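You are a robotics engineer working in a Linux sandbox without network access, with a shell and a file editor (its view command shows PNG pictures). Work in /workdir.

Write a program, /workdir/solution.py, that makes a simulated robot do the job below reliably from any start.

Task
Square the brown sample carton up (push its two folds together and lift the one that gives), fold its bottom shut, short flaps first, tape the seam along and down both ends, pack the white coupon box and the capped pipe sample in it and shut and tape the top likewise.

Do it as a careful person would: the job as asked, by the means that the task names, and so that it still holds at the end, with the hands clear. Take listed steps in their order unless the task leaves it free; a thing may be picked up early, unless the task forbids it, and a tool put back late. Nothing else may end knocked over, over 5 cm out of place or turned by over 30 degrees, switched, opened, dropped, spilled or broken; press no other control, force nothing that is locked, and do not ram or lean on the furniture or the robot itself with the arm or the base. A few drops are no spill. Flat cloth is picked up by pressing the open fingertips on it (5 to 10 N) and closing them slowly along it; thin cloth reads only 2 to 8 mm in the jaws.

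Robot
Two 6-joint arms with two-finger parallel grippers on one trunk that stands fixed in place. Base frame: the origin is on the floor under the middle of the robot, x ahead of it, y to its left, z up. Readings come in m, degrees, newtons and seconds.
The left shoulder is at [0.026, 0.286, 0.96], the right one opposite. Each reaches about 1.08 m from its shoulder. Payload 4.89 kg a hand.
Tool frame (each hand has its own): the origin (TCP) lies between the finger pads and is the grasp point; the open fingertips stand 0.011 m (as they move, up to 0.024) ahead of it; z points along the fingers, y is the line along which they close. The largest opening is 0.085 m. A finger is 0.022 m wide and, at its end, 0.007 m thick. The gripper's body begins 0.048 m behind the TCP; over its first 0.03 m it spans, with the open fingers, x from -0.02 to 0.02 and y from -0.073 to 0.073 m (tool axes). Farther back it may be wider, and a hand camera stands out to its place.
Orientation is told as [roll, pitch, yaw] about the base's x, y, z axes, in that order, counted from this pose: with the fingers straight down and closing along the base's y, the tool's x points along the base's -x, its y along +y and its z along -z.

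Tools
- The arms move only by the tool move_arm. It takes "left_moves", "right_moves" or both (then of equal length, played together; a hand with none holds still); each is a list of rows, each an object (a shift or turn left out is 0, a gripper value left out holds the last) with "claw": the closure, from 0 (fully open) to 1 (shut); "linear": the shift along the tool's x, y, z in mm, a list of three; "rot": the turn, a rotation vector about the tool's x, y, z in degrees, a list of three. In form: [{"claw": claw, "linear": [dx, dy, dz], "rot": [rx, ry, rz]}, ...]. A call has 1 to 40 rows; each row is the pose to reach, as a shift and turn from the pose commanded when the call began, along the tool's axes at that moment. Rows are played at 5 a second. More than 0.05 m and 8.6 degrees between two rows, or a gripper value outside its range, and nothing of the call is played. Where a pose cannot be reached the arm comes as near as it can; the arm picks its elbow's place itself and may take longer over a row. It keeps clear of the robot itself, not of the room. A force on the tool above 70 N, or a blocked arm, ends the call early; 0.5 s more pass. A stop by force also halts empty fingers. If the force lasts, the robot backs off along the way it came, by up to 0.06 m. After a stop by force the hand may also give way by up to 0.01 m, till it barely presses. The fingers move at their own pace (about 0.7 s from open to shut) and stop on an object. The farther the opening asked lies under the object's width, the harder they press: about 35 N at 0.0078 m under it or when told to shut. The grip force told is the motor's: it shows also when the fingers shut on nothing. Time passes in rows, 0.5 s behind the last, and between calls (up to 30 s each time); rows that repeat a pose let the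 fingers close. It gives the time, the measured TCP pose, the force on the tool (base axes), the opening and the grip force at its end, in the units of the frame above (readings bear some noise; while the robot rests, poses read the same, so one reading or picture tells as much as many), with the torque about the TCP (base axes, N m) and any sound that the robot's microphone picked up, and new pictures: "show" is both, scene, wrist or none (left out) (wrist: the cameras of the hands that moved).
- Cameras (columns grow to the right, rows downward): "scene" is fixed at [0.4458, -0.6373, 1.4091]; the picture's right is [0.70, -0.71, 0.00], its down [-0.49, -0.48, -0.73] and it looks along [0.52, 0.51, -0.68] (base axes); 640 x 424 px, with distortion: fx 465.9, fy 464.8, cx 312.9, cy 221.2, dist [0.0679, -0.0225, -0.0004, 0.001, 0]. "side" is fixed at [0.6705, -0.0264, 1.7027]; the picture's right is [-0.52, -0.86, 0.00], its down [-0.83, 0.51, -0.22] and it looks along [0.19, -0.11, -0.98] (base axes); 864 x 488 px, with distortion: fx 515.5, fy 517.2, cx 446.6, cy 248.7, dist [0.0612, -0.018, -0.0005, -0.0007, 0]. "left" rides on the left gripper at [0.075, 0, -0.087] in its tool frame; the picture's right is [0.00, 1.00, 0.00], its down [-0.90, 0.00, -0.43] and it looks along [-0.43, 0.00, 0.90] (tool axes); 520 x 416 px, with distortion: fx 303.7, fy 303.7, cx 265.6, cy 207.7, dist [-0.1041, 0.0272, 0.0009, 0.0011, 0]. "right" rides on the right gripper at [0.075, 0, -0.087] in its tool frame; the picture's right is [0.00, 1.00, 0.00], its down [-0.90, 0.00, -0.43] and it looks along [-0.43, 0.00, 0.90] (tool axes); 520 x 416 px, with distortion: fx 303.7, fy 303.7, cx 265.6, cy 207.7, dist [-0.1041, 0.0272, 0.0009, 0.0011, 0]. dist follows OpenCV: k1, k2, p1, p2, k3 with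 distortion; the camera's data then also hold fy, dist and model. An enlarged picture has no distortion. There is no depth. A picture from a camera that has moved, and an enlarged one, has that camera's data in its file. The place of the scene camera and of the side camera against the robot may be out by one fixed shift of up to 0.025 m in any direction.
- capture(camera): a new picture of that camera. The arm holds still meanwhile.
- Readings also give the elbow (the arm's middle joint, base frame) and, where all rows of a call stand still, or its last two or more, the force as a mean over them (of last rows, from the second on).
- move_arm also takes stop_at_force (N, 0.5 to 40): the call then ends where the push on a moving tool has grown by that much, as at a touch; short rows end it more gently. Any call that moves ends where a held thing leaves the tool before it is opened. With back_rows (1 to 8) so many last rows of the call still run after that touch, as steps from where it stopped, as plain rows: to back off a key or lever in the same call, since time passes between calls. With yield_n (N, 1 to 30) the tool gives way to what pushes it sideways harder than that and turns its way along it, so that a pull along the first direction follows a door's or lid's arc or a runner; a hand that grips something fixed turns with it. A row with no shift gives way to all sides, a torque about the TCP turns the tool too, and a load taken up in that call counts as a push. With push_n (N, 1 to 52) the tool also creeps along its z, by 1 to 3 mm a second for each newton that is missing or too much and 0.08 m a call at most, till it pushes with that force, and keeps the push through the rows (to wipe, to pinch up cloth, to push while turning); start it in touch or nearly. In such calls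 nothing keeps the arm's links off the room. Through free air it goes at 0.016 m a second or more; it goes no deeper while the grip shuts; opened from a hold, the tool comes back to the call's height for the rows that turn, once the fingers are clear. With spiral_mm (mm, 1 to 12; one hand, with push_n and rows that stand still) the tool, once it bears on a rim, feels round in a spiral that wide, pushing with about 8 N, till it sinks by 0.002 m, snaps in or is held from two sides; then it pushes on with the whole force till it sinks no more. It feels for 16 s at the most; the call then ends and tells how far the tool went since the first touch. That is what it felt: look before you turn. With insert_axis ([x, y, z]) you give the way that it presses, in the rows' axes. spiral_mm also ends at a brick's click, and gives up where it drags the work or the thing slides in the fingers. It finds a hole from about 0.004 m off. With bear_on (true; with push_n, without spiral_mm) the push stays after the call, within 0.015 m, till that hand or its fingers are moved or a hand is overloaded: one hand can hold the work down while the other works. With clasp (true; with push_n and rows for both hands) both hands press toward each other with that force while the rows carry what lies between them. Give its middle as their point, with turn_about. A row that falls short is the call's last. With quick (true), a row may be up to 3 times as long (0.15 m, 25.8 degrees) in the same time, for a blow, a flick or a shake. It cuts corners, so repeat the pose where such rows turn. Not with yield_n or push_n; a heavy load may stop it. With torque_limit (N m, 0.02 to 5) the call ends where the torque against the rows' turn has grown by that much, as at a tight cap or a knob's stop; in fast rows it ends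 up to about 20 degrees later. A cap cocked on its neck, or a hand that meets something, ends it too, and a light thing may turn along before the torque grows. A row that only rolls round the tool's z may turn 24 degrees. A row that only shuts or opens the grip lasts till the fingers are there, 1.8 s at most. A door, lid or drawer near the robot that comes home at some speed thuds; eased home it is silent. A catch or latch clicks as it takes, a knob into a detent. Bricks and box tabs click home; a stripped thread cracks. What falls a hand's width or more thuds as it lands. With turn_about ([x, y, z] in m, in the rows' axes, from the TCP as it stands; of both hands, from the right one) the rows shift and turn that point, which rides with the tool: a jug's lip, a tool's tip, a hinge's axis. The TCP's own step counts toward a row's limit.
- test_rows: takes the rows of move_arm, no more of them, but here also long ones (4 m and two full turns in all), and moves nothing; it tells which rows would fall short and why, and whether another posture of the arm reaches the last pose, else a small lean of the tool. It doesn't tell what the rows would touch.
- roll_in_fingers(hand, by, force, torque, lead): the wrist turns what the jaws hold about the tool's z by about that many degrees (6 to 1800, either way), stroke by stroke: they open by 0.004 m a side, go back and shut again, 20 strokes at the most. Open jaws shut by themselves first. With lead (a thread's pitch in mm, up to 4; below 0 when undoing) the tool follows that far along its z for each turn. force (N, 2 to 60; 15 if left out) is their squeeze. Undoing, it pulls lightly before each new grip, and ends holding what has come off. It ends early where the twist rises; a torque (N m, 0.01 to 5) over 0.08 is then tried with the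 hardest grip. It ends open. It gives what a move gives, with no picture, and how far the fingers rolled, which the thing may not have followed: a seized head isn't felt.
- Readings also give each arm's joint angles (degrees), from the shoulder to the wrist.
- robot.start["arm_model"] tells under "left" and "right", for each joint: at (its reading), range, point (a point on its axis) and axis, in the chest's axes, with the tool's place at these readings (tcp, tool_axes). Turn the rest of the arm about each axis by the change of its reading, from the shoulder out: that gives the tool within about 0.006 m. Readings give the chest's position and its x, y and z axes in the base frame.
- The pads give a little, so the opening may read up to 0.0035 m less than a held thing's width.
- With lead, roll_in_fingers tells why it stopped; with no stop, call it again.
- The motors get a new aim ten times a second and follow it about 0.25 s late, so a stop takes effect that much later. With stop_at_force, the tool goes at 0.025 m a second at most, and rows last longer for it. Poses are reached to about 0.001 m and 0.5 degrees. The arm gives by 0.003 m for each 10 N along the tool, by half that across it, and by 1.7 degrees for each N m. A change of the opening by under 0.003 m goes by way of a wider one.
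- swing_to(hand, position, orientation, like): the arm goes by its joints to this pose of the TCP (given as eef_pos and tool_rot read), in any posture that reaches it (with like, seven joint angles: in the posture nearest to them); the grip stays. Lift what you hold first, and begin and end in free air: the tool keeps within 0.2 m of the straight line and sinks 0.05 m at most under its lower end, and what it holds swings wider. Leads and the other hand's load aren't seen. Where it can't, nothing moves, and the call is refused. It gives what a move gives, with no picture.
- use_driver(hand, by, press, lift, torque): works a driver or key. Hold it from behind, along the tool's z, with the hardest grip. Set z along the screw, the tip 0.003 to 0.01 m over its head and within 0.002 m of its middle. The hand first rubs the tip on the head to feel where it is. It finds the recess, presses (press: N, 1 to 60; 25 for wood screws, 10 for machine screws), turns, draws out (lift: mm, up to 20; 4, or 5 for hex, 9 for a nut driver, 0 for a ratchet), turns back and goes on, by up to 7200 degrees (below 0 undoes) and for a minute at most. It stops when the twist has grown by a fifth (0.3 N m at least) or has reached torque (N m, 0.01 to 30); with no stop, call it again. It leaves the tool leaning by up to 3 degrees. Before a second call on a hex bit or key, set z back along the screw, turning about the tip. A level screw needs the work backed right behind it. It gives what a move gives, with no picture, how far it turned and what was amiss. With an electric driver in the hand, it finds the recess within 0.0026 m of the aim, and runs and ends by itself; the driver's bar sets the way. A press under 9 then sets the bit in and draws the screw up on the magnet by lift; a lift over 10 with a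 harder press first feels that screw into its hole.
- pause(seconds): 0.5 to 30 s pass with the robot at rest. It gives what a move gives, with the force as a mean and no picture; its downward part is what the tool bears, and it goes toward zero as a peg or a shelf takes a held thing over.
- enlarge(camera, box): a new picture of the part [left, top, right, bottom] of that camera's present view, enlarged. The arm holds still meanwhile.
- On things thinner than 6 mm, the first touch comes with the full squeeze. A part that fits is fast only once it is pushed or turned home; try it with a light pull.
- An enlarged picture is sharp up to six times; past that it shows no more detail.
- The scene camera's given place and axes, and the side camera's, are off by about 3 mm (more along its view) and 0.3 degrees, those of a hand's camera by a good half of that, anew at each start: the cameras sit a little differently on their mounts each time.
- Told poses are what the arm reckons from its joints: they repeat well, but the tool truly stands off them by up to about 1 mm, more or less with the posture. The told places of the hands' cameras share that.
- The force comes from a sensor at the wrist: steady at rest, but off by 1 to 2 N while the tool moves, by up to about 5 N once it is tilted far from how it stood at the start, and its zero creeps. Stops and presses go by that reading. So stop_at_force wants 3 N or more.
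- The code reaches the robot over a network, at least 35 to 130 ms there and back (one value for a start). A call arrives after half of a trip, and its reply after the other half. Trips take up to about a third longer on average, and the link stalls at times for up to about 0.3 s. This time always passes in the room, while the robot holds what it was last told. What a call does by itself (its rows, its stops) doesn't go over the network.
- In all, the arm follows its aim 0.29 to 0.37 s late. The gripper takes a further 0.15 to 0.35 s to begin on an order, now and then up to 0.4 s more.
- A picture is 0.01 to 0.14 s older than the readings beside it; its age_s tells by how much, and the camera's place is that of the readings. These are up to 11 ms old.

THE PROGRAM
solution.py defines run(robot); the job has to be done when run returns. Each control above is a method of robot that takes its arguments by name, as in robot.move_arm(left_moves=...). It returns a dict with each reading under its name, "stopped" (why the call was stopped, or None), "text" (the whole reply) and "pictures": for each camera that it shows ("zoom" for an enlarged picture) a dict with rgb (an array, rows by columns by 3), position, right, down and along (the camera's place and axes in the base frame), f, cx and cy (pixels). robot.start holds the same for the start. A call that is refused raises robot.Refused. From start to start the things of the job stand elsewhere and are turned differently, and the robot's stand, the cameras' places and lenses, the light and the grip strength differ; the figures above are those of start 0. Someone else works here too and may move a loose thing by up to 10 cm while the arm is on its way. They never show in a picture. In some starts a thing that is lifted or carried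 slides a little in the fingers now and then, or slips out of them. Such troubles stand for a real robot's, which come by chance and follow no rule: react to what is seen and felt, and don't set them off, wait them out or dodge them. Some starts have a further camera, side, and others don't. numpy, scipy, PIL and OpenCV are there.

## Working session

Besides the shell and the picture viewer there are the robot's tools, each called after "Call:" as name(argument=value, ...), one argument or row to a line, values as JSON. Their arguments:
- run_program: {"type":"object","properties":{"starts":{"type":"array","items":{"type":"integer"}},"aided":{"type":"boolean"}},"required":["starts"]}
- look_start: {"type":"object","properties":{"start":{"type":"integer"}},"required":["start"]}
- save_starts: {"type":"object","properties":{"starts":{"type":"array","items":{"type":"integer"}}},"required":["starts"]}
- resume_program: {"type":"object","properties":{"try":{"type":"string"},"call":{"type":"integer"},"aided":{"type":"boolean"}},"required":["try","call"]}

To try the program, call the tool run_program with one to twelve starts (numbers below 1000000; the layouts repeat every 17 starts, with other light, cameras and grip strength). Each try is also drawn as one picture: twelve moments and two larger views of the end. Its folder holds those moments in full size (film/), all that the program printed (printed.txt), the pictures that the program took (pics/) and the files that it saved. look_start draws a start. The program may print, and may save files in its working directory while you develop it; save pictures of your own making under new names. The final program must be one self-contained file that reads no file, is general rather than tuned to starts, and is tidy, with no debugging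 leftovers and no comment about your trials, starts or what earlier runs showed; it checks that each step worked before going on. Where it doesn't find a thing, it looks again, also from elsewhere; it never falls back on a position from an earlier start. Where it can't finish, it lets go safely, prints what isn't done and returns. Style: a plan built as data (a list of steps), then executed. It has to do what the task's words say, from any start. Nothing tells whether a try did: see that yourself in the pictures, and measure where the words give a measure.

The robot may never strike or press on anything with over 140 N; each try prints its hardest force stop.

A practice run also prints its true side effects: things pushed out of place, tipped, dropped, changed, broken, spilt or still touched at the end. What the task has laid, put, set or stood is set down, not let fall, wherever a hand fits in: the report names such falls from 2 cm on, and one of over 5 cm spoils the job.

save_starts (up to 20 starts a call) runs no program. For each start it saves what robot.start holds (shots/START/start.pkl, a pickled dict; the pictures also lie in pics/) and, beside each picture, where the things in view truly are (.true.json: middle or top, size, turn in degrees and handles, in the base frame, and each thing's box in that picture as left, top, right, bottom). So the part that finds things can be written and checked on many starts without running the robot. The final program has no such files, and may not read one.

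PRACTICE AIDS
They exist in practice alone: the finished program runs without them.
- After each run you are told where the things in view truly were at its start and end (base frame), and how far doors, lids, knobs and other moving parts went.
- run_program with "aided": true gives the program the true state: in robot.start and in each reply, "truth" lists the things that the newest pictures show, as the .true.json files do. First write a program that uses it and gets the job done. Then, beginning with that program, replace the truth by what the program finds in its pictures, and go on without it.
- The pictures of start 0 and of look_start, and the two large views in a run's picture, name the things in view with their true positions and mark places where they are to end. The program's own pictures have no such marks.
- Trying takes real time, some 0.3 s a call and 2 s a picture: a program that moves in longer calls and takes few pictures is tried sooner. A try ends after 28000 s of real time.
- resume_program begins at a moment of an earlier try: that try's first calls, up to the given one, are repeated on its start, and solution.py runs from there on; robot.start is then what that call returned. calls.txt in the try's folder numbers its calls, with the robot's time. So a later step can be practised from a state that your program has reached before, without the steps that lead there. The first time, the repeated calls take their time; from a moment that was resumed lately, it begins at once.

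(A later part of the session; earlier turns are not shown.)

```bash
cd /workdir && cat src/core.py src/things.py
```

```text
"""Squares up a flat carton, shuts and tapes its bottom, packs two samples, shuts and tapes its top."""
from collections import namedtuple
from dataclasses import dataclass, replace
from functools import partial
import itertools
import re

import cv2
import numpy as np
from scipy.optimize import least_squares
from scipy.spatial.distance import cdist
from scipy.spatial.transform import Rotation

LEFT, RIGHT = "left", "right"
HANDS = (LEFT, RIGHT)
SIDE = {LEFT: 1, RIGHT: -1}
X, Y, Z = np.eye(3)
FINGERS_DOWN = np.diag([-1.0, 1.0, -1.0])
FINGER_HALF_WIDTH = 0.011
JAW_SPAN = 0.085
TABLE = 0.74


class Failed(Exception):
    """A step did not work."""


# ---------------------------------------------------------------- poses

def unit(v):
    v = np.asarray(v, float)
    return v / np.linalg.norm(v)


def sin(degrees):
    return np.sin(np.radians(degrees))


def cos(degrees):
    return np.cos(np.radians(degrees))


def wrap(degrees, period=360.0):
    return (degrees + period / 2) % period - period / 2


def rot(axis, degrees):
    return Rotation.from_rotvec(unit(axis) * np.radians(degrees)).as_matrix()


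def pose(position=(0, 0, 0), axes=np.eye(3)):
    T = np.eye(4)
    T[:3, :3], T[:3, 3] = axes, position
    return T


def on_table(place):
    """The frame on the table top of a place given as (x, y, yaw)."""
    return pose((place[0], place[1], TABLE), rot(Z, place[2]))


def inverse(T):
    return pose(-T[:3, :3].T @ T[:3, 3], T[:3, :3].T)


def apply(T, points):
    return np.asarray(points, float) @ T[:3, :3].T + T[:3, 3]


def raised(T, height):
    return pose(Z * height) @ T


def turn_between(A, B):
    return np.degrees(Rotation.from_matrix(A[:3, :3].T @ B[:3, :3]).as_rotvec())


def blend(A, B, t):
    turn = Rotation.from_rotvec(np.radians(turn_between(A, B)) * t).as_matrix()
    return pose(A[:3, 3] + t * (B[:3, 3] - A[:3, 3]), A[:3, :3] @ turn)


def apart(a, b):
    """The distance between two places on the table."""
    return float(np.hypot(a[0] - b[0], a[1] - b[1]))


def pitched(degrees):
    """Tool axes with the fingers tipped forward from straight down."""
    return rot(Y, -degrees) @ FINGERS_DOWN


def leaning(hand, degrees):
    """Tool axes with the wrist and its camera leaning out to the hand's own side."""
    return rot(Z, -90 * SIDE[hand]) @ pitched(degrees)


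def claw_for(opening):
    return 1 - opening / JAW_SPAN


def fingertip_reach(claw):
    return np.interp(claw, [0, 0.2, 0.4, 0.7, 1], [0.011, 0.0165, 0.0205, 0.0235, 0.024])


def fingertips_at(point, axes, claw, edge=0):
    """The tool pose that brings the fingertips' middle, or an edge (1: on the camera's side), to a point."""
    return pose(np.asarray(point, float) - axes @ [edge * FINGER_HALF_WIDTH, 0, fingertip_reach(claw)], axes)


# ---------------------------------------------------------------- arms

class Arms:
    """Moves the hands through poses given in the base frame."""

    def __init__(self, robot):
        self.robot = robot
        self.reading = robot.start
        self.feet = {hand: robot.start["arm_model"][hand]["point"][0] for hand in HANDS}
        self.told = {}
        self.holding = {}
        self.sounds = []
        self.resync(HANDS)

    def measured(self, hand):
        turn = Rotation.from_euler("xyz", self.reading[hand + "_tool_rot"], degrees=True)
        return pose(self.reading[hand + "_eef_pos"], turn.as_matrix() @ FINGERS_DOWN)

    def force(self, hand):
        return np.array(self.reading[hand + "_wrist_force"], float)

    def opening(self, hand):
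        return self.reading[hand + "_opening"]

    def resync(self, hands):
        self.told.update({hand: self.measured(hand) for hand in hands})

    def move(self, ways, speed=0.2, spin=40.0, claw=None, hold=0, **options):
        """Takes each hand through its pose or list of poses; returns why they stopped short, if they did."""
        rows = self._rows(ways, speed, spin)
        rows += [rows[-1]] * hold
        while rows:
            part = list(itertools.takewhile(self._within_half_turn, rows[:40]))
            moves = {hand + "_moves": [self._step(hand, row[hand], claw) for row in part] for hand in ways}
            self.reading = self.robot.move_arm(**moves, **options)
            self.told.update(part[-1])
            text, stop = self.reading["text"], self.reading["stopped"]
            self.sounds += re.findall(r"\w+", " ".join(re.findall(r"heard: (.*)", text)))
            if stop:
                self.resync(HANDS)
                if "left the tool" not in stop or any(hand in self.holding for hand in ways):
                    return stop
                left_at = re.search(r"row (\d+)", text)
                rest = rows[int(left_at[1]) - 1 if left_at else 0:] or rows[-1:]
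                rows = self._rows({hand: [row[hand] for row in rest] for hand in ways}, speed, spin)
                continue
            short = [hand for hand in ways if hand + " hand out of reach" in text]
            if short:
                self.resync(short)
                return "the pose is out of reach"
            rows = rows[len(part):]
        return None

    def go(self, ways, **options):
        stop = self.move(ways, **options)
        if stop:
            raise Failed("a move ended early: " + stop)

    def set_claw(self, hands, claw):
        self.holding = {hand: thing for hand, thing in self.holding.items() if hand not in hands}
        self.move({hand: self.told[hand] for hand in hands}, claw=claw, hold=3)

    def grip(self, hands, thing, width):
        """Shuts the fingers on a thing of that width."""
        self.set_claw(hands, 1.0)
        self.holding.update(dict.fromkeys(hands, thing))
        self.check_grip(hands, width)

    def check_grip(self, hands, width):
        for hand in hands:
            if not max(0.0015, width - 0.005) < self.opening(hand) < width + 0.005:
                raise Failed(f"the {hand} fingers stand {self.opening(hand):.4f} m apart, not {width:.4f} m")

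    def load(self, hand):
        """What a hand has gripped and not lost."""
        return self.holding.get(hand) if self.opening(hand) > 0.0015 else None

    def press_down(self, hand, at_height, force):
        """Lowers the fingers, from just over a surface, until they bear on it with that force."""
        free, height = self.force(hand)[2], -0.007
        for _ in range(5):
            self.go({hand: at_height(height)}, speed=0.04, hold=2)
            missing = force - (self.force(hand)[2] - free)
            if abs(missing) < 3:
                return
            height -= np.clip(missing * 0.0006, -0.006, 0.006)
        raise Failed(f"the {hand} fingers find nothing firm to press on")

    def reaches(self, hand, poses):
        try:
            reply = self.robot.test_rows(**{hand + "_moves": [self._step(hand, T, None) for T in poses]})
        except self.robot.Refused:
            return False
        return "fall short" not in reply["text"]

    def _rows(self, ways, speed, spin):
        ways = {hand: [self.told[hand], *np.reshape(way, (-1, 4, 4))] for hand, way in ways.items()}
        rows = []
        for k in range(max(map(len, ways.values())) - 1):
            legs = {hand: (way[min(k, len(way) - 1)], way[min(k + 1, len(way) - 1)]) for hand, way in ways.items()}
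            seconds = max(max(np.linalg.norm(B[:3, 3] - A[:3, 3]) / speed, np.linalg.norm(turn_between(A, B)) / spin)
                          for A, B in legs.values())
            count = max(1, int(np.ceil(5 * seconds - 1e-6)))
            rows += [{hand: blend(A, B, (i + 1) / count) for hand, (A, B) in legs.items()} for i in range(count)]
        return rows

    def _within_half_turn(self, row):
        return all(np.linalg.norm(turn_between(self.told[hand], T)) < 165 for hand, T in row.items())

    def _step(self, hand, T, claw):
        step = {"linear": ((inverse(self.told[hand]) @ T)[:3, 3] * 1000).tolist(),
                "rot": turn_between(self.told[hand], T).tolist()}
        if claw is not None:
            step["claw"] = float(claw)
        return step


# ---------------------------------------------------------------- the things of the job

CARD = 0.0036
HALF_LENGTH, HALF_WIDTH = 0.11, 0.075
SHORT_HINGE, LONG_HINGE, FLAP = 0.047, 0.0505, 0.075
BOTTOM, TOP = "bottom", "top"
OPEN, HALF_SHUT, SHUT = 0.0, 50.0, 90.0
FLAT, SQUARE = 2.0, 90.0
TAPE_WIDTH, TAPE_LEG = 0.048, 0.05
LYING = np.column_stack([Y, Z, X])


@dataclass(frozen=True, eq=False)
class Carton:
    """The carton's shape. Its own x runs along the seams, its z from the bottom to the top.

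    attitude: its own axes in the frame of its place on the table
    corner: the angle between two walls at the folds
    bottom, top: how far the short and the long flaps of that end are folded in
    """
    attitude: np.ndarray
    corner: float = FLAT
    bottom: tuple = (OPEN, OPEN)
    top: tuple = (OPEN, OPEN)
    name = "carton"

    def panels(self):
        """The corners of each wall and of its bottom and top flap, around the carton's middle."""
        slant = HALF_WIDTH * np.array([-cos(self.corner), sin(self.corner), 0])
        posts = [i * HALF_LENGTH * X + j * slant for i, j in ((-1, -1), (1, -1), (1, 1), (-1, 1))]
        panels = []
        for k in range(4):
            is_long = k % 2 == 0
            along = unit(posts[(k + 1) % 4] - posts[k])
            out = np.cross(along, Z)
            a, b = posts[k] + out * CARD / 2, posts[(k + 1) % 4] + out * CARD / 2
            hinge = Z * (LONG_HINGE if is_long else SHORT_HINGE)
            slot = along * (0.002 if is_long else 0.004)
            panels.append([a - hinge, b - hinge, b + hinge, a + hinge])
            for sign, folds in ((-1, self.bottom), (1, self.top)):
                flap = FLAP * (sign * Z * cos(folds[is_long]) - out * sin(folds[is_long]))
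                c, d = a + slot + sign * hinge, b - slot + sign * hinge
                panels.append([c, d, d + flap, c + flap])
        return np.array(panels) @ self.attitude.T

    def middle_height(self):
        return max(CARD / 2 * abs(unit(np.cross(b - a, d - a))[2]) - min(a[2], b[2], c[2], d[2])
                   for a, b, c, d in self.panels())

    def turned(self, axis, degrees):
        return replace(self, attitude=rot(axis, degrees) @ self.attitude)

    def folded(self, end, short, long):
        return replace(self, **{end: (short, long)})


def ring(centre, radius, height, count=16):
    return np.array([[centre[0], centre[1], height] + radius * rot(Z, 360 * k / count) @ X for k in range(count)])


def grid(xs, ys, *heights):
    return np.array(list(itertools.product(xs, ys, heights)))


class Thing:
    """A loose thing: points all over its outside, and the attitudes in which it can lie, the usual one first."""

    def __init__(self, name, hull, attitudes):
        self.name, self.hull = name, np.vstack(hull)
        self.rests = [self.resting(attitude) for attitude in attitudes]

    def resting(self, attitude):
        """Its own frame over a place on the table when it touches the table in that attitude."""
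        return pose(-Z * (self.hull @ attitude[2]).min(), attitude)


class Gun(Thing):
    """The tape gun: x runs from the handle to the nose, y to the blade's side, z up from its side plate."""
    FLAT, FACE_DOWN, ON_ROLLER, *ON_ROLL = range(11)
    height = 0.029
    handle, handle_half_size, handle_rounding = np.array([0.003, 0, 0.032]), np.array([0.065, 0.011, 0.017]), 0.007
    roll, roll_radius = np.array([0.129, 0.0265, 0.0]), 0.054
    roller, roller_radius = np.array([0.2355, -0.0325, 0.0]), 0.012
    plate = np.array([[55, -15, 0], [55, 41, 0], [160, 42, 0], [241, -29, 0], [235, -39, 0], [190, -27, 0]]) / 1000
    middle = np.array([0.094, 0.018, 0.029])
    grasp = pose([0.043, 0, 0.03], pitched(35))

    def __init__(self):
        rims = [ring(centre, radius, self.height + z, 36) for z in (-0.025, 0.025)
                for centre, radius in ((self.roll, self.roll_radius), (self.roller, self.roller_radius))]
        on_roll = [rot(Y, pitch) @ rot(X, -90) for pitch in np.linspace(-21, 49.5, len(self.ON_ROLL))]
        super().__init__("tape gun", [grid([-0.06], (-0.011, 0.011), 0.017, 0.047), self.plate, *rims],
                         [np.eye(3), rot(Y, -3) @ rot(X, 180), rot(Y, -6.5) @ rot(X, 90), *on_roll])

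    def shifted_grasp(self, shift):
        """The grasp moved by so many mm along the gun's x, y and z, and turned by degrees about its y and z."""
        return pose(self.grasp[:3, 3] + shift[:3] / 1000, rot(Z, shift[4]) @ rot(Y, shift[3]) @ self.grasp[:3, :3])


GUN = Gun()
BOX = Thing("coupon box", [grid(np.linspace(-0.045, 0.045, 9), (-0.025, 0, 0.025), -0.016, 0.016)],
            [np.eye(3), rot(X, 90)])
PIPE = Thing("pipe sample", [ring((0, 0), 0.0255, z, 24) for z in (-0.022, 0, 0.022)], [np.eye(3), rot(X, 90)])
SAMPLES = (BOX, PIPE)


@dataclass(frozen=True, eq=False)
class Lie:
    """Where a loose thing lies, in which of its rests, and how well the pictures bear that out."""
    thing: Thing
    rest: int
    place: np.ndarray
    score: float = 0.0

    def frame(self):
        return on_table(self.place) @ self.thing.rests[self.rest]

    def size(self):
        return np.ptp(apply(self.thing.rests[self.rest], self.thing.hull), axis=0)

    def outline(self):
        return apply(self.frame(), self.thing.hull)[:, :2]

    def is_round(self):
        return self.thing is PIPE and self.rest == 0
```

```bash
cd /workdir && cat src/vision.py src/eyes.py
```

```text
# ---------------------------------------------------------------- seeing

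SLOPES = 12
RED, ORANGE, PALE, BLUE = range(SLOPES, SLOPES + 4)


def ramp(values, low, high):
    return np.clip((values - low) / (high - low), 0, 1)


def log_levels(rgb, blur):
    return np.log(cv2.GaussianBlur(rgb.astype(np.float32), (0, 0), blur) + 15).transpose(2, 0, 1)


def evidence(rgb):
    """Maps of a picture, from 0 to 1: the edges of each slope, then each colour."""
    r, g, b = log_levels(rgb, 0.7)
    tones = np.dstack([(r + g + b) / 3, 2 * (r - g), 1.2 * (g - b)])
    du, dv = (cv2.Sobel(tones, cv2.CV_32F, i, 1 - i, scale=1 / 8) for i in (1, 0))
    v, u = np.mgrid[-6:7, -6:7]
    maps = []
    for angle in np.arange(SLOPES) * 180 / SLOPES:
        c, s = float(cos(angle)), float(sin(angle))
        streak = np.exp(-(u * c + v * s) ** 2 / 16 - (v * c - u * s) ** 2 / 0.5)
        across, along = (np.linalg.norm(cv2.filter2D(d, -1, streak / streak.sum()), axis=2)
                         for d in (dv * c - du * s, du * c + dv * s))
        strength = np.maximum(across - 1.5 * along, 0)
        maps.append(strength / (strength + 0.025))
    red = ramp(r - g, 0.3, 0.45) * ramp(r - 2 * g + b, 0.3, 0.48)
    maps += [red, ramp(g - b, 0.55, 0.7), ramp(r - b, 0.35, 0.2) * ramp(b, 3.9, 4.2), ramp(b - r, 0.25, 0.5)]
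    return np.array(maps, np.float32)


class View:
    """A picture of a hand's camera, with that hand's own fingers blanked out."""

    def __init__(self, picture, tool, opening):
        self.picture = picture
        self.camera = pose(picture["position"], np.column_stack([picture[k] for k in ("right", "down", "along")]))
        self.maps = evidence(picture["rgb"])
        self.clear = np.pad(np.ones(np.subtract(self.maps.shape[1:], 4), np.uint8), 2)
        self.spread = {}
        tip, inner = fingertip_reach(claw_for(opening)), opening / 2
        for side, part in itertools.product((-1, 1), (
                ((-0.012, 0.012), (inner - 0.002, inner + 0.015), (tip - 0.04, tip + 0.001)),
                ((-0.021, 0.021), (inner - 0.004, 0.075), (-0.058, tip - 0.037)))):
            corners = np.array(list(itertools.product(*part))) * [1, side, 1]
            outline = np.column_stack(self.pixels(*apply(inverse(self.camera) @ tool, corners).T))
            cv2.fillConvexPoly(self.clear, cv2.convexHull(outline.astype(np.int32)), 0)

    def pixels(self, x, y, z):
        """Columns and rows of points given in the camera's frame."""
        p = self.picture
        k1, k2, p1, p2, k3 = map(float, p.get("dist", np.zeros(5)))
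        z = np.maximum(z, 0.005)
        x, y = np.clip(x / z, -2, 2), np.clip(y / z, -2, 2)
        r2 = x * x + y * y
        scale = 1 + r2 * (k1 + r2 * (k2 + r2 * k3)) + 2 * (p1 * y + p2 * x)
        return p["f"] * (x * scale + p2 * r2) + p["cx"], p.get("fy", p["f"]) * (y * scale + p1 * r2) + p["cy"]

    def warmth(self, points):
        """How much more red than blue shows at each point; NaN where the picture does not show it."""
        r, _, b = log_levels(self.picture["rgb"], 1.5)
        u, v = self.pixels(*np.moveaxis(apply(inverse(self.camera), points), -1, 0))
        spots = np.clip(v, 0, r.shape[0] - 1).astype(int), np.clip(u, 0, r.shape[1] - 1).astype(int)
        return np.where(self.clear[spots], (r - b)[spots], np.nan)

    def red_outline(self, last_row):
        """Rays, in the camera's frame, along the convex outline of the largest red patch."""
        p = self.picture
        r, g, b = log_levels(p["rgb"], 1)
        red = cv2.morphologyEx(((r - g > 0.45) & (g - b < 0.45)).astype(np.uint8), cv2.MORPH_OPEN, np.ones((7, 7)))
        patches = cv2.findContours(red, cv2.RETR_EXTERNAL, cv2.CHAIN_APPROX_NONE)[0]
        hull = cv2.convexHull(max(patches, key=cv2.contourArea, default=np.zeros((1, 1, 2), np.int32)))[:, 0]
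        edge = np.vstack([np.linspace(a, b, 1 + abs(b - a).max()) for a, b in loop(hull)])[::4]
        edge = edge[(edge > 2).all(axis=1) & (edge < (red.shape[1] - 3, last_row)).all(axis=1), None]
        if len(edge) < 40:
            raise Failed("the gun's handle does not show in the hand")
        lens = np.array([[p["f"], 0, p["cx"]], [0, p.get("fy", p["f"]), p["cy"]], [0, 0, 1]])
        flat = cv2.undistortPoints(edge, lens, np.array(p.get("dist", np.zeros(5)), float))[:, 0]
        return np.column_stack([flat, np.ones(len(flat))])

    def tolerant_maps(self, slack):
        """The maps with each edge widened by so many pixels and set against its surroundings."""
        slack = int(round(slack))
        if slack not in self.spread:
            disc = cv2.getStructuringElement(cv2.MORPH_ELLIPSE, (2 * slack + 1,) * 2)
            maps = self.maps * self.clear
            for k in range(SLOPES):
                wide = cv2.dilate(maps[k], disc)
                maps[k] = wide - cv2.blur(wide, (31 + 6 * slack,) * 2)
            self.spread[slack] = maps * self.clear
        return self.spread[slack]

    def match(self, model, frames, slack, stride):
        """How well the model shows in each of the frames, which share their axes, give or take slack metres."""
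        seen = inverse(self.camera) @ frames
        middle = pose(seen[:, :3, 3].mean(axis=0), seen[0, :3, :3])
        shown = np.flatnonzero(model.visible_from(inverse(middle)[:3, 3]))[::stride]
        points, layers = model.points[shown], model.layers[shown]
        du, dv = np.subtract(self.pixels(*apply(middle, points + 0.001 * model.tangents[shown]).T),
                             self.pixels(*apply(middle, points).T))
        layers = np.where(layers < SLOPES, np.rint(np.arctan2(dv, du) / np.pi * SLOPES).astype(int) % SLOPES, layers)
        offsets, origins = (points @ middle[:3, :3].T).astype(np.float32), seen[:, :3, 3].astype(np.float32)
        u, v = self.pixels(*(origins[:, k, None] + offsets[:, k] for k in range(3)))
        maps = self.tolerant_maps(slack * self.picture["f"] / np.linalg.norm(apply(middle, points.mean(axis=0))))
        u = np.clip(u + 0.5, 0, maps.shape[2] - 1).astype(np.int32)
        v = np.clip(v + 0.5, 0, maps.shape[1] - 1).astype(np.int32)
        hits, weights = maps[layers, v, u], model.weights[shown]
        red = (layers == RED) & (weights > 0)
        trust = ramp(hits[:, red].mean(axis=1), -0.2, 0.2) if red.any() else 1
        return trust * (hits @ weights) / weights[weights > 0].sum()


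class Model:
    """What a thing looks like: points on its edges, points of known colour and the panels that hide them."""

    def __init__(self, panels, edges, spacing, patches=()):
        self.panels = np.array(panels, float)
        marks = []
        for a, b in np.array(edges, float):
            count = max(1, round(np.linalg.norm(b - a) / spacing))
            marks += [(a + (b - a) * (k + 0.5) / count, unit(b - a), 0, 1.0) for k in range(count)]
        edge_count = len(marks)
        for colour, share, points in patches:
            marks += [(point, np.zeros(3), colour, share * edge_count / len(points)) for point in points]
        self.points, self.tangents, self.layers, self.weights = map(np.array, zip(*marks))
        self.radius = np.linalg.norm(self.points[:, :2], axis=1).max()

    def visible_from(self, eye):
        corner = self.panels[:, 0]
        a, b = self.panels[:, 1] - corner, self.panels[:, 3] - corner
        normal = np.cross(a, b)
        normal /= np.linalg.norm(normal, axis=1, keepdims=True)
        point_side = np.einsum("npk,pk->np", self.points[:, None] - corner, normal)
        eye_side = np.einsum("pk,pk->p", eye - corner, normal)
        behind = point_side * np.sign(eye_side) < -0.0025
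        share = point_side / np.where(behind, point_side - eye_side, 1)
        hit = self.points[:, None] + share[..., None] * (eye - self.points)[:, None] - corner
        s, t = (np.einsum("npk,pk->np", hit, e) / (e * e).sum(axis=1) for e in (a, b))
        return ~(behind & (abs(s - 0.5) < 0.51) & (abs(t - 0.5) < 0.51)).any(axis=1)


def loop(points):
    return list(zip(points, np.roll(points, -1, axis=0)))


def rectangle(low, high, height):
    return grid((low[0], high[0]), (low[1], high[1]), height)[[0, 1, 3, 2]]


def prism(top, depth):
    """The panels and edges of an upright body with that top."""
    foot = top - depth * Z
    panels = [[a, b, b - depth * Z, a - depth * Z] for a, b in loop(top)]
    panels += [rectangle(face.min(axis=0), face.max(axis=0), face[0, 2]) for face in (top, foot)]
    return panels, loop(top) + loop(foot) + (list(zip(top, foot)) if len(top) == 4 else [])


def tape_track(end, y):
    """The corners of a line along the tape of one end, in the carton's own frame."""
    x, z = HALF_LENGTH + CARD, LONG_HINGE + CARD / 2
    corners = np.array([[-x, y, z - TAPE_LEG], [-x, y, z], [x, y, z], [x, y, z - TAPE_LEG]])
    return corners * [1, 1, 1 if end == TOP else -1]


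def carton_model(carton):
    frame = pose(carton.middle_height() * Z, carton.attitude)
    panels = carton.panels() + carton.middle_height() * Z
    edges = []
    for k, (wall, *flaps) in enumerate(panels.reshape(4, 3, 4, 3)):
        edges.append((wall[[1, 2]] + panels[(3 * k + 3) % 12][[0, 3]]) / 2)
        for flap, folds in zip(flaps, (carton.bottom, carton.top)):
            edges += loop(flap)[0 if folds[k % 2 == 0] else 1:1 if folds == (SHUT, SHUT) else 4]
    for end in (BOTTOM, TOP):
        if getattr(carton, end) == (SHUT, SHUT):
            for side in (-1, 1):
                edges += loop(apply(frame, tape_track(end, side * TAPE_WIDTH / 2)))[:3]
    return Model(panels, edges, 0.01)


def box_model(rest):
    *half, height = Lie(BOX, rest, None).size() * [0.5, 0.5, 1]
    along, across = np.linspace(-0.036, 0.036, 7), half[1] * np.array([-1, 1])
    around = np.vstack([grid(along, across + [-0.025, 0.025], height / 2),
                        grid((-0.07, 0.07), np.linspace(*across, 4), height / 2)])
    return Model(*prism(rectangle(np.negative(half), half, height), height), 0.005,
                 [(PALE, 0.2, grid(along, np.linspace(*0.72 * across, 3), height)), (PALE, -0.2, around),
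                  (BLUE, 0.1, grid(along, 0.64 * across, height))])


def pipe_model(rest):
    radius, _, half_height = PIPE.hull.max(axis=0)
    frame = PIPE.rests[rest]
    caps = [ring((0, 0), r * radius, z * half_height) for r in (0.4, 0.88) for z in (-1, 1)]
    caps += [ring((0, 0), radius, z * half_height) for z in (-0.85, 0.85)]
    panels, edges = prism(ring((0, 0), radius, half_height, 24), 2 * half_height)
    return Model(apply(frame, panels), apply(frame, edges), 0.004,
                 [(RED, 0.7, apply(frame, np.vstack(caps))), (RED, -0.6, ring((0, 0), 1.9 * radius, half_height)),
                  (ORANGE, -0.6, ring((0, 0), 1.9 * radius, 2 * half_height))])


def gun_model(rest):
    frame = GUN.rests[rest]
    faces = GUN.height + np.array([-0.025, 0.025])
    strip = np.array([(0.177, 0.051, faces[0]), (0.225, -0.038, faces[0]),
                      (0.225, -0.038, faces[1]), (0.177, 0.051, faces[1])])
    parts = [([strip], loop(strip)[::2]),
             prism(rectangle((-0.06, -0.01), (0.064, 0.01), 0.046), 0.028),
             prism(ring(GUN.roll, GUN.roll_radius, faces[1], 24), 0.05),
             prism(ring(GUN.roller, GUN.roller_radius, faces[1], 12), 0.05),
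             ([rectangle((0.055, -0.02), (0.18, 0.041), 0.003)],
              loop(GUN.plate) + loop(ring(GUN.roll, 0.037, faces[1], 24)))]
    panels, edges = (apply(frame, sum(lists, [])) for lists in zip(*parts))
    along = np.linspace(-0.05, 0.05, 9)
    handle = np.vstack([grid(along, (-0.005, 0.005), 0.018, 0.046), grid(along, (-0.01, 0.01), 0.024, 0.04)])
    patches = [(RED, 0.3, handle), (RED, -0.1, grid((-0.075, -0.09), [0], 0.032)),
               (RED, 0.12, ring(GUN.roll, 0.028, faces[1])), (ORANGE, 0.06, np.linspace(*strip[:2], 6) + 0.025 * Z),
               (ORANGE, 0.12, np.vstack([ring(GUN.roll, 0.046, z) for z in faces])),
               (ORANGE, 0.12, np.vstack([ring(GUN.roll, GUN.roll_radius, z) for z in (0.014, 0.044)])),
               (PALE, 0.08, grid(np.linspace(0.07, 0.17, 5), (-0.005, 0.025), 0.0))]
    return Model(panels, edges, 0.007, [(colour, share, apply(frame, points)) for colour, share, points in patches])


def scan(views, model, floor, middle, reach, step):
    """Scores the places on a grid around the middle; gives the best (score, place) for each turn."""
    steps = (step, step, np.degrees(1.3 * step / model.radius))
    xs, ys, turns = (m + s * np.arange(-np.ceil(r / s), np.ceil(r / s) + 1) for m, r, s in zip(middle, reach, steps))
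    spots = grid(xs, ys, floor)
    found = []
    for turn in turns:
        frames = np.tile(pose(axes=rot(Z, turn)), (len(spots), 1, 1))
        frames[:, :3, 3] = spots
        for stride in (7, 1) if len(spots) > 1000 else (1,):
            scores = np.mean([view.match(model, frames, 0.6 * step, stride) for view in views], axis=0)
            frames = frames[np.argsort(-scores)[:200]]
        found.append((scores.max(), np.array([*frames[0, :2, 3], turn])))
    return sorted(found, key=lambda pair: -pair[0])


def locate(views, model, middle, reach, floor=TABLE):
    """The best (score, place) of a model, searched from coarse to fine within reach of the middle."""
    turning = 1 if reach[2] else 0
    found = scan(views, model, floor, middle, reach, 0.009)
    for keep, span, step in ((4, 0.009, 0.003), (2, 0.003, 0.001)):
        near = (span, span, turning * np.degrees(1.3 * span / model.radius))
        found = sorted((scan(views, model, floor, place, near, step)[0] for _, place in found[:keep]),
                       key=lambda pair: -pair[0])
    return found[0]


MODELS = {thing: [model_of(rest) for rest in range(len(thing.rests))]
          for thing, model_of in ((BOX, box_model), (PIPE, pipe_model), (GUN, gun_model))}
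TURN_RANGES = {BOX: (90, 90), PIPE: (0, 90), GUN: (180,) * len(GUN.rests)}
LEAST_SCORE = {BOX: 0.33, PIPE: 0.42, GUN: 0.3, Carton: 0.12}
SURE_SCORE = 0.43


class Eyes:
    """Finds the things of the job in the pictures of the hands' cameras."""

    def __init__(self, robot, arms):
        self.robot, self.arms = robot, arms

    def views(self, hands):
        return [View(self.robot.capture(camera=h)["pictures"][h], self.arms.measured(h), self.arms.opening(h))
                for h in hands]

    def find_carton(self, shapes, views, middle, reach):
        """The shape that fits best and its place, or None."""
        score, place, shape = max(((*locate(views, carton_model(shape), middle, reach), shape) for shape in shapes),
                                  key=lambda found: found[0])
        return (shape, place) if score > LEAST_SCORE[Carton] else None

    def find_thing(self, thing, views, near, reach, floor=TABLE):
        """How a thing lies within reach of a point, or None."""
        best, lie = LEAST_SCORE[thing], None
        for rest, model in enumerate(MODELS[thing]):
            score, place = locate(views, model, (*near[:2], 0), (reach, reach, TURN_RANGES[thing][rest]), floor)
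            if score > best:
                best, lie = score, Lie(thing, rest, place, score)
            if thing is GUN and rest == Gun.FLAT and score > SURE_SCORE:
                break
        return lie

    def hand_on_gun(self, as_gripped=None):
        """The right hand's shift on the gun (see Gun.shifted_grasp), from the handle's outline in its own camera.

        The outline leaves some play, so the fit leans toward the shift that was seen when the gun was gripped,
        and it takes the handle to slide out of the fingers rather than deeper into them.
        """
        view, = self.views([RIGHT])
        rays = view.red_outline(300)
        camera = inverse(self.arms.measured(RIGHT)) @ view.camera
        depths = np.geomspace(0.015, 0.2, 100)
        if as_gripped is None:
            guess, pull = np.zeros(5), [0.3, 0.3, 0.3, 1, 1]
        else:
            guess, pull = as_gripped, [0.2, 1, 1.7, 3.1, 1]

        def misses(shift):
            points = apply(GUN.shifted_grasp(shift) @ camera, rays[:, None] * depths[:, None])
            beyond = abs(points - GUN.handle) - GUN.handle_half_size + GUN.handle_rounding
            distance = np.linalg.norm(np.maximum(beyond, 0), axis=2) + np.minimum(beyond.max(axis=2), 0)
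            pixels = ((distance - GUN.handle_rounding) / depths).min(axis=1) * view.picture["f"]
            deeper = max(0, guess[2] - shift[2])
            return np.concatenate([np.arcsinh(pixels), (shift - guess) * pull, [4 * deeper]])

        fit = min((least_squares(misses, guess - [slid, 0, 0, 0, 0], ftol=1e-4) for slid in (0, 30)),
                  key=lambda option: option.cost)
        if np.median(abs(fit.fun)) > np.arcsinh(15):
            raise Failed("the gun's handle lies askew in the hand")
        return fit.x

    def taped_shares(self, carton, place, end, views):
        """How much tape shows on one end wall, along the seam and on the other end wall, each from 0 to 1."""
        frame = on_table(place) @ pose(carton.middle_height() * Z, carton.attitude)
        tracks = np.array([apply(frame, tape_track(end, y * TAPE_WIDTH)) for y in (0, -0.9, 0.9)])
        shares = []
        for face in range(3):
            points = np.linspace(tracks[:, face], tracks[:, face + 1], 12)[2:-2]
            normal = frame[:3, :3] @ (-X, Z if end == TOP else -Z, X)[face]
            facing = [view for view in views if unit(view.camera[:3, 3] - points[0, 0]) @ normal > 0.2]
            tints = np.reshape([view.warmth(points) for view in facing], (-1, *points.shape[:2]))
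            shares.append((tints[..., 0] - np.fmax(tints[..., 1], tints[..., 2]) > 0.2).any(axis=0).mean())
        return shares
```

```bash
cd /workdir && sed -n 1,430p src/job.py
```

```text
# ---------------------------------------------------------------- the bench

WORK_X = 0.735
CLEAR_HEIGHT = TABLE + 0.3
SEARCH_POINTS = {LEFT: [(0.82, 0.15), (0.8, -0.02), (0.9, 0.35), (0.68, 0.3)],
                 RIGHT: [(0.78, -0.5), (0.7, -0.27), (0.9, -0.2), (0.8, -0.72)]}
# The open hand as balls: x, y, z in the tool's frame, and the radius.
HAND_BALLS = np.array([(0, 0.043, 0.005, 0.012), (0, -0.043, 0.005, 0.012), (0, 0.05, -0.055, 0.025),
                       (0, -0.05, -0.055, 0.025), (0.075, 0, -0.1, 0.03),
                       (0, 0, -0.11, 0.05), (0, 0, -0.17, 0.05), (0, 0, -0.24, 0.06)])


def for_both(function):
    return {hand: function(hand) for hand in HANDS}


def way_down(grip, height):
    """The poses that lead from high over the table to so far over a grip."""
    return [pose([-0.05, 0, height + 0.12]) @ grip, raised(grip, height)]


def gaps(points, others):
    """The distance from each of the points to the nearest of the others."""
    return cdist(points, others).min(axis=1)


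def crowding(tools, obstacles, margin=0.0):
    """How far the hand, in the worst of these poses, comes within the margin of the obstacles."""
    balls = np.vstack([apply(tool, HAND_BALLS[:, :3]) for tool in tools])
    return max(0, margin + (np.tile(HAND_BALLS[:, 3], len(tools)) - gaps(balls, obstacles)).max())


class Bench:
    """What is known of the things on the table, and the moves for looking at them."""

    def __init__(self, robot):
        self.arms = Arms(robot)
        self.eyes = Eyes(robot, self.arms)
        self.carton = Carton(LYING)
        self.carton_place = None
        self.outcomes = []
        self.lies = {}
        self.packed = {}
        self.gun_home = None
        self.gun_grasp = GUN.grasp
        self.as_gripped = None
        self.spot = np.array([WORK_X, -0.15, 0.0])
        self.taping_spot = np.array([WORK_X - 0.01, -0.05, 0.0])

    def lift_clear(self, hands):
        told = self.arms.told
        self.arms.move({h: raised(told[h], max(0, CLEAR_HEIGHT - told[h][2, 3])) for h in hands})

    def withdraw(self, hands=HANDS):
        """Lifts the hands clear and brings them, open, to where they overlook the work spot."""
        self.lift_clear(hands)
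        self.arms.go({h: pose([self.spot[0] - 0.1, self.spot[1] + SIDE[h] * 0.2, TABLE + 0.42],
                              rot(X, -28 * SIDE[h]) @ pitched(5)) for h in hands}, claw=0.0, hold=2)
        self.arms.resync(hands)

    def view_of(self, hand, point, slant=0):
        """Takes a hand over a point of the table, or slanted to one side of it, for a picture."""
        self.lift_clear([hand])
        position = [min(point[0] - 0.13, 0.85), point[1] - 0.36 * sin(slant), CLEAR_HEIGHT + 0.02]
        self.arms.move({hand: pose(position, rot(X, slant) @ pitched(8))}, claw=0.0, hold=2)
        return self.eyes.views([hand])[0]

    def see_carton(self, *shapes):
        """Steps back and looks where the carton is and which of the shapes it has; returns that shape."""
        shapes = shapes or [self.carton]
        whole_table = ((0.82, -0.15, 0), (0.2, 0.35, 50))
        area = whole_table if self.carton_place is None else (self.carton_place, (0.11, 0.11, 25))
        self.withdraw()
        found = self.eyes.find_carton(shapes, self.eyes.views(HANDS), *area)
        if found is None:
            views = [self.view_of(hand, (0.8, -0.15 + 0.2 * SIDE[hand])) for hand in (RIGHT, LEFT)]
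            found = self.eyes.find_carton(shapes, views, *whole_table)
        if found is None:
            self.carton_place = None
            raise Failed("the carton is nowhere in sight")
        self.carton, self.carton_place = found
        return self.carton

    def see(self, thing, hand):
        """Looks for a thing near its last place; unless it shows clearly there, searches the table from above."""
        eyes, found = self.eyes, []
        if thing in self.lies:
            found.append(eyes.find_thing(thing, eyes.views([hand]), self.lies[thing].place, 0.11))
        for point in SEARCH_POINTS[hand]:
            if not any(lie and lie.score > SURE_SCORE for lie in found):
                found.append(eyes.find_thing(thing, [self.view_of(hand, point)], point, 0.3))
        if not any(found):
            raise Failed(f"the {thing.name} is nowhere in sight")
        self.lies[thing] = max(filter(None, found), key=lambda lie: lie.score)
        return self.lies[thing]

    def close_in(self, thing, hand, choose_grip, opening):
        """Hovers over a thing until a look from there confirms its place, then lowers the open fingers around it."""
        for _ in range(5):
            before = self.lies[thing]
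            grip = choose_grip(before)
            self.arms.go({hand: way_down(grip, 0.08)}, claw=claw_for(opening), hold=2)
            now = self.see(thing, hand)
            if now.rest == before.rest and gaps(now.outline(), before.outline()).max() < 0.008:
                grip = choose_grip(now)
                self.arms.go({hand: raised(grip, 0.07)}, claw=claw_for(opening))
                self.arms.go({hand: grip}, stop_at_force=8)
                return grip
        raise Failed(f"the {thing.name} does not stay in its place")

    def obstacles(self, but):
        """Points on the carton and on the loose things but one."""
        frame = raised(on_table(self.carton_place), self.carton.middle_height())
        a, b, _, d = apply(frame, self.carton.panels()).transpose(1, 0, 2)
        return np.vstack([a + s * (b - a) + t * (d - a) for s in np.linspace(0, 1, 15) for t in np.linspace(0, 1, 7)]
                         + [apply(lie.frame(), thing.hull) for thing, lie in self.lies.items() if thing is not but])


def survey(bench):
    bench.see_carton()
    bench.gun_home = bench.see(GUN, RIGHT).place
    for sample in SAMPLES:
        bench.see(sample, LEFT)
    gun_edge = bench.lies[GUN].outline()[:, 1].max()
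    bench.spot[1] = np.clip(-0.05, gun_edge + 0.3, gun_edge + 0.58)
    bench.taping_spot[1] = np.clip(-0.05, gun_edge + 0.2, gun_edge + 0.58)


def check_survey(bench):
    if bench.carton_place is None or any(thing not in bench.lies for thing in (GUN, *SAMPLES)):
        raise Failed("not all things were found")


def check_shape(bench):
    """Makes sure that the carton has the first of the shapes that the step can leave."""
    if bench.see_carton(*bench.outcomes) is not bench.outcomes[0]:
        raise Failed("the carton does not have the shape that it should")


# ---------------------------------------------------------------- the samples

def sample_grip(bench, lie):
    """The most upright grip that is in reach and keeps the hand off the other things."""
    x, y, yaw = lie.place
    if lie.is_round():
        yaws = [(turn, abs(turn) / 30) for turn in range(-110, 71, 20)]
    else:
        yaws = [(wrap(yaw + skew + 20, 180) - 20, 2 * abs(skew)) for skew in (0, -14, 14, -28, 28)]
    obstacles = bench.obstacles(but=lie.thing)
    options = []
    for pitch, (turn, cost) in itertools.product((0, 15, 30, 45), yaws):
        depth = max(0.021, lie.size()[2] - 0.024) - 0.006 * sin(pitch)
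        grip = fingertips_at([x, y, TABLE + lie.size()[2] - depth], rot(Z, turn) @ pitched(pitch), 0.4)
        options.append((pitch + cost + 4000 * crowding([grip], obstacles), grip))
    for _, grip in sorted(options, key=lambda option: option[0]):
        if bench.arms.reaches(LEFT, [raised(grip, 0.09), grip]):
            return grip
    raise Failed(f"the {lie.thing.name} is out of reach")


def pick(bench, sample):
    grip = bench.close_in(sample, LEFT, lambda lie: sample_grip(bench, lie), 0.078)
    bench.arms.grip([LEFT], sample, bench.lies[sample].size()[1])
    return grip


def put_aside(bench, sample, grip, height):
    """Carries the gripped sample to a free place beside the work spot."""
    arms, lie = bench.arms, bench.lies[sample]
    obstacles = bench.obstacles(but=sample)[:, :2]
    goals = [replace(lie, place=bench.spot + [dx, 0.245, 0]) for dx in (-0.05, 0.07, 0.01, -0.08, 0.12)]
    goal = max(goals, key=lambda option: min(gaps(option.outline(), obstacles).min(), 0.045))
    yaw = np.degrees(np.arctan2(-grip[0, 1], grip[1, 1]))
    put = on_table(goal.place) @ inverse(on_table([*lie.place[:2], yaw])) @ grip
    arms.go({LEFT: [raised(grip, height), raised(put, height), raised(put, 0.02)]}, speed=0.12, hold=1)
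    bench.lies[sample] = goal
    arms.move({LEFT: raised(put, -0.004)}, speed=0.015, stop_at_force=4)
    arms.set_claw([LEFT], claw_for(0.07))
    arms.go({LEFT: raised(put, 0.09)}, hold=2)
    bench.see(sample, LEFT)


def in_the_way(bench):
    """The samples that lie on the work spot, or too far off to be taken straight from above."""
    lies = sorted((bench.lies[sample] for sample in SAMPLES), key=lambda lie: -lie.place[1])
    return [lie.thing for lie in lies
            if lie.outline()[:, 1].min() < bench.spot[1] + 0.2 or apart(lie.place, bench.arms.feet[LEFT]) > 0.86]


def make_room(bench):
    for sample in in_the_way(bench):
        put_aside(bench, sample, pick(bench, sample), 0.055)


def check_room(bench):
    for sample in SAMPLES:
        bench.view_of(LEFT, bench.lies[sample].place)
        bench.see(sample, LEFT)
    if in_the_way(bench):
        raise Failed("a sample still lies in the way")


def over_carton(bench, height, tilt=0):
    """The left hand over the middle of the open carton, tilted about its knuckles."""
    return on_table(bench.carton_place) @ pose(Z * (height + 0.074), rot(Y, tilt) @ leaning(LEFT, 0)) @ pose(0.074 * Z)


def pack(bench, sample):
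    """Sets a sample down on the carton's floor, beside the middle, on the side that is still free."""
    arms = bench.arms
    bench.view_of(LEFT, bench.lies[sample].place)
    elbow_room = np.clip(bench.see(sample, LEFT).place[1] - bench.spot[1] - 0.215, -0.08, 0)
    bring_back(bench, bench.spot + elbow_room * Y, 0.025)
    grip = pick(bench, sample)
    if grip[2, 2] > -0.99:
        put_aside(bench, sample, grip, 0.2)
        grip = pick(bench, sample)
    far_side_taken = any(lie.place[0] > bench.carton_place[0] for lie in bench.packed.values())

    def inside(height, tilt):
        return over_carton(bench, grip[2, 3] - TABLE + 3 * CARD + height, tilt if far_side_taken else -tilt)

    arms.go({LEFT: [raised(grip, 0.2), inside(0.19, 0)]}, hold=1)
    arms.go({LEFT: [inside(0.05, 0), inside(0.04, 20)]}, spin=15, stop_at_force=12)
    if not arms.move({LEFT: inside(0.01, 20)}, stop_at_force=10):
        arms.move({LEFT: inside(-0.01, 20)}, speed=0.012, stop_at_force=4)
    arms.set_claw([LEFT], claw_for(bench.lies[sample].size()[1] + 0.01))
    way_out = [inside(0.012, 17), inside(0.035, 14), inside(0.06, 0), inside(0.19, 0)]
    arms.go({LEFT: [T for T in way_out if T[2, 3] > arms.told[LEFT][2, 3]]}, speed=0.06)


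def check_packed(bench, sample):
    bench.see_carton()
    bench.arms.go({LEFT: [over_carton(bench, z) for z in (0.3, 0.23)]}, hold=2)
    lie = bench.eyes.find_thing(sample, bench.eyes.views([LEFT]), bench.carton_place, 0.085, TABLE + 2 * CARD)
    bench.withdraw()
    if lie is None:
        raise Failed(f"the {sample.name} does not show in the carton")
    bench.packed[sample] = lie
    del bench.lies[sample]


# ---------------------------------------------------------------- squaring up and turning

def blank_place(bench):
    return bench.spot - [0, HALF_WIDTH, 0]


def slide_blank(bench):
    """Slides the flat carton to the work spot under the fingertips of both hands."""
    arms = bench.arms

    def finger(hand, frame, height):
        point = apply(frame, [0, 0.14 * SIDE[hand], 0.0105 - 0.002 * SIDE[hand] + height])
        return fingertips_at(point, rot(Z, -50 * SIDE[hand]) @ pitched(35), 1.0, 1)

    bench.see_carton()
    start, goal = on_table(bench.carton_place), on_table(blank_place(bench))
    arms.go(for_both(lambda h: [finger(h, start, z) for z in (0.12, 0.05)]), claw=1.0, hold=1)
    arms.go(for_both(lambda h: finger(h, start, 0.012)), stop_at_force=10)
    arms.go(for_both(lambda h: finger(h, start, -0.004)), speed=0.03, hold=2)
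    arms.go(for_both(lambda h: [finger(h, blend(start, goal, t), -0.004) for t in np.linspace(0, 1, 9)]),
            speed=0.08, hold=2)
    bench.carton_place = blank_place(bench)


def check_blank(bench):
    bench.see_carton()
    if apart(bench.carton_place, blank_place(bench)) > 0.025 or abs(bench.carton_place[2]) > 7:
        raise Failed("the flat carton is not on the work spot")


def push_folds(bench):
    """Pushes the two folds together and lifts the one that gives, until the carton is square."""
    arms = bench.arms
    frame = on_table(bench.carton_place) @ pose([0, HALF_WIDTH, 0])

    def finger(hand, corner, squeeze):
        if hand == LEFT:
            lean = np.interp(corner, [45, 80], [0, 28])
            height = 0.002 + 2 * FINGER_HALF_WIDTH * sin(lean)
            y = HALF_LENGTH + CARD * sin(corner) - squeeze
        else:
            lean, under_fold = 0, np.interp(corner, [10, 50], [0.0032, 0.011])
            height = 2 * HALF_WIDTH * sin(corner) + CARD * (1 - cos(corner)) - under_fold
            y = -HALF_LENGTH - 2 * HALF_WIDTH * cos(corner) - CARD * sin(corner) + squeeze
        return frame @ fingertips_at([0, y, height], leaning(hand, lean), 0.4, -1)

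    arms.go(for_both(lambda h: [raised(finger(h, FLAT, -0.01), z) for z in (0.15, 0.06)]), claw=0.4, hold=1)
    arms.go(for_both(lambda h: finger(h, FLAT, -0.01)), stop_at_force=8)
    arms.go(for_both(lambda h: finger(h, FLAT, 0.015)), speed=0.02, hold=2)
    arms.go(for_both(lambda h: finger(h, 10, 0.015)), speed=0.015, hold=2)
    arms.go(for_both(lambda h: finger(h, 15, 0.006)), speed=0.02, hold=2)
    for a, b in ((15, 45), (45, 70), (70, 92)):
        arms.go(for_both(lambda h: [finger(h, w, 0.005) for w in np.linspace(a, b, 7)]), speed=0.06, hold=2)
    arms.go(for_both(lambda h: [finger(h, w, 0.003) for w in np.linspace(92, 25, 14)]), speed=0.06, hold=2)
    arms.go(for_both(lambda h: finger(h, 25, -0.012)), speed=0.06)


def check_opened(bench):
    if bench.see_carton(*[replace(bench.carton, corner=w) for w in (FLAT, *range(24, 52, 3))]).corner == FLAT:
        raise Failed("the carton still lies flat")


def stand_up(bench):
    """By its short bottom flaps, bends the carton past square so that it stays square, and stands it bottom up."""
    arms, lying = bench.arms, bench.carton
    square = replace(lying, corner=SQUARE)
    bench.outcomes = [square.turned(Y, 90), *[replace(lying, corner=w) for w in range(27, 112, 7)]]
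    frame = on_table(bench.carton_place) @ pose([0, HALF_WIDTH * cos(lying.corner), 0])

    def on_flap(hand, corner, twist=0):
        middle = np.array([-0.1, SIDE[hand] * HALF_LENGTH - HALF_WIDTH * cos(corner), CARD + HALF_WIDTH * sin(corner)])
        wall = rot(X, 90 - corner - twist)
        return frame @ pose(middle + wall @ [0, SIDE[hand] * CARD / 2, SIDE[hand] * 0.004], wall @ pitched(62))

    def bend(corners, twist=0):
        arms.go(for_both(lambda h: [raised(on_flap(h, w, twist), 0.005) for w in corners]), spin=25, hold=3)

    back = pose([0, 0, -0.062])
    arms.go(for_both(lambda h: [raised(on_flap(h, lying.corner) @ back, z) for z in (0.12, 0)]), claw=0.68, hold=1)
    arms.go(for_both(lambda h: on_flap(h, lying.corner)), stop_at_force=8)
    arms.grip(HANDS, lying, CARD)
    bend(np.linspace(lying.corner, 135, 16))
    bend([135], twist=2)
    bend(np.linspace(135, SQUARE, 8))
    grips = for_both(lambda h: inverse(raised(frame, square.middle_height())) @ on_flap(h, SQUARE))
    roll_over(bench, square, grips, bench.spot - 0.03 * X)
    arms.set_claw(HANDS, 0.55)


def roll_over(bench, carton, grips, place):
    """Tips the held carton away from the robot by a quarter turn, just clear of the table."""
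    def hand_at(hand, angle, clearance):
        height = carton.turned(Y, angle).middle_height() + clearance
        return on_table(place) @ pose(Z * height, rot(Y, angle)) @ grips[hand]

    bench.arms.go(for_both(lambda h: [hand_at(h, a, 0.008) for a in range(0, 91, 5)]), speed=0.1, spin=25, hold=2)
    bench.arms.go(for_both(lambda h: hand_at(h, 90, 0.001)), speed=0.02, hold=2)
    bench.carton_place = place.copy()


def clasp(bench, pitch):
    """Clasps the carton between the hands; returns their poses about its middle."""
    arms, carton = bench.arms, bench.carton
    middle = raised(on_table(bench.carton_place), carton.middle_height())
    half_width = abs(carton.attitude[1]) @ [HALF_LENGTH, HALF_WIDTH, 0] + CARD

    def at_wall(hand, clearance):
        point = SIDE[hand] * (half_width + clearance) * Y + 0.01 * carton.attitude[:, 2]
        return fingertips_at(point, rot(Y, -pitch) @ leaning(hand, 42), 0.35, -1)

    arms.go(for_both(lambda h: raised(middle @ at_wall(h, 0.03), 0.15)), claw=0.35, hold=1)
    arms.go(for_both(lambda h: middle @ at_wall(h, 0.03)), stop_at_force=12)
    arms.go(for_both(lambda h: middle @ at_wall(h, -0.005)), speed=0.03, hold=2)
    return for_both(lambda h: at_wall(h, -0.005))


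def unclasp(bench):
    bench.arms.go(for_both(lambda h: pose(SIDE[h] * 0.035 * Y) @ bench.arms.told[h]), speed=0.04)


def tip_over(bench):
    bench.outcomes = [bench.carton.turned(Y, 90), bench.carton]
    roll_over(bench, bench.carton, clasp(bench, 60), bench.spot)
    unclasp(bench)


def bring_back(bench, place, slack):
    """Carries the carton to its place if it has been shoved farther than that from it."""
    if apart(bench.carton_place, place) > slack or abs(bench.carton_place[2]) > 12:
        start, goal = (raised(on_table(p), bench.carton.middle_height()) for p in (bench.carton_place, place))
        way = [*(raised(blend(start, goal, t), 0.006) for t in np.linspace(0, 1, 7)), goal]
        grips = clasp(bench, 30)
        bench.arms.go(for_both(lambda h: [frame @ grips[h] for frame in way]), speed=0.06, spin=20, hold=2)
        bench.carton_place = place.copy()
        unclasp(bench)
        bench.see_carton()


def swing(bench, degrees, place):
    """Turns the standing carton on the table by one of its upright long flaps."""
    arms, carton = bench.arms, bench.carton
    bench.outcomes = [carton.turned(Z, degrees), carton]
    grip = pose(axes=rot(Z, 0 if degrees > 0 else 90)) @ pose(
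        [0, HALF_WIDTH + CARD / 2, carton.middle_height() + LONG_HINGE + 0.058], FINGERS_DOWN)
    start, goal = on_table(bench.carton_place), on_table(place + [0, 0, degrees])
    arms.go({LEFT: raised(start @ grip, 0.06)}, claw=0.5, hold=1)
    arms.go({LEFT: start @ grip}, stop_at_force=6)
    arms.grip([LEFT], carton, CARD)
    arms.go({LEFT: [blend(start, goal, t) @ grip for t in np.linspace(0, 1, 13)]}, spin=30, hold=2)
    arms.set_claw([LEFT], 0.5)
    bench.carton_place = place.copy()


def turn_crosswise(bench):
    swing(bench, 90, bench.spot)


def turn_lengthwise(bench):
    swing(bench, -90, bench.taping_spot)


# ---------------------------------------------------------------- the flaps

def reach_for_flaps(bench, offset, hinge, lean, claw):
    """Lowers each hand outside the flap on its side; returns the move that bends both flaps through some angles."""
    frame = raised(on_table(bench.carton_place), bench.carton.middle_height() + hinge)

    def pusher(hand, angle):
        side, axes = SIDE[hand], leaning(hand, lean(angle))
        flap = rot(X, side * angle)
        out = side * flap[:, 1]
        standoff = CARD / 2 + FINGER_HALF_WIDTH * abs(out @ axes[:, 0])
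        return frame @ fingertips_at(side * (offset + CARD / 2) * Y + 0.055 * flap[:, 2] + standoff * out, axes, claw)

    def sweep(start, end, **options):
        bench.arms.go(for_both(lambda h: [pusher(h, a) for a in np.linspace(start, end, 13)]), speed=0.08, **options)

    bench.arms.go(for_both(lambda h: raised(pusher(h, -25), 0.06)), claw=claw, hold=1)
    bench.arms.go(for_both(lambda h: pusher(h, -25)), stop_at_force=12)
    return sweep


def fold_short_flaps(bench, end):
    """Bends the short flaps in almost to the walls, from where they spring back to level."""
    bench.outcomes = [bench.carton.folded(end, angle, OPEN) for angle in (SHUT, HALF_SHUT, OPEN)]
    bring_back(bench, bench.spot, 0.055)
    sweep = reach_for_flaps(bench, HALF_LENGTH, SHORT_HINGE, lambda angle: np.interp(angle, [0, 150], [25, 4]), 1.0)
    sweep(-25, 90, hold=2)
```

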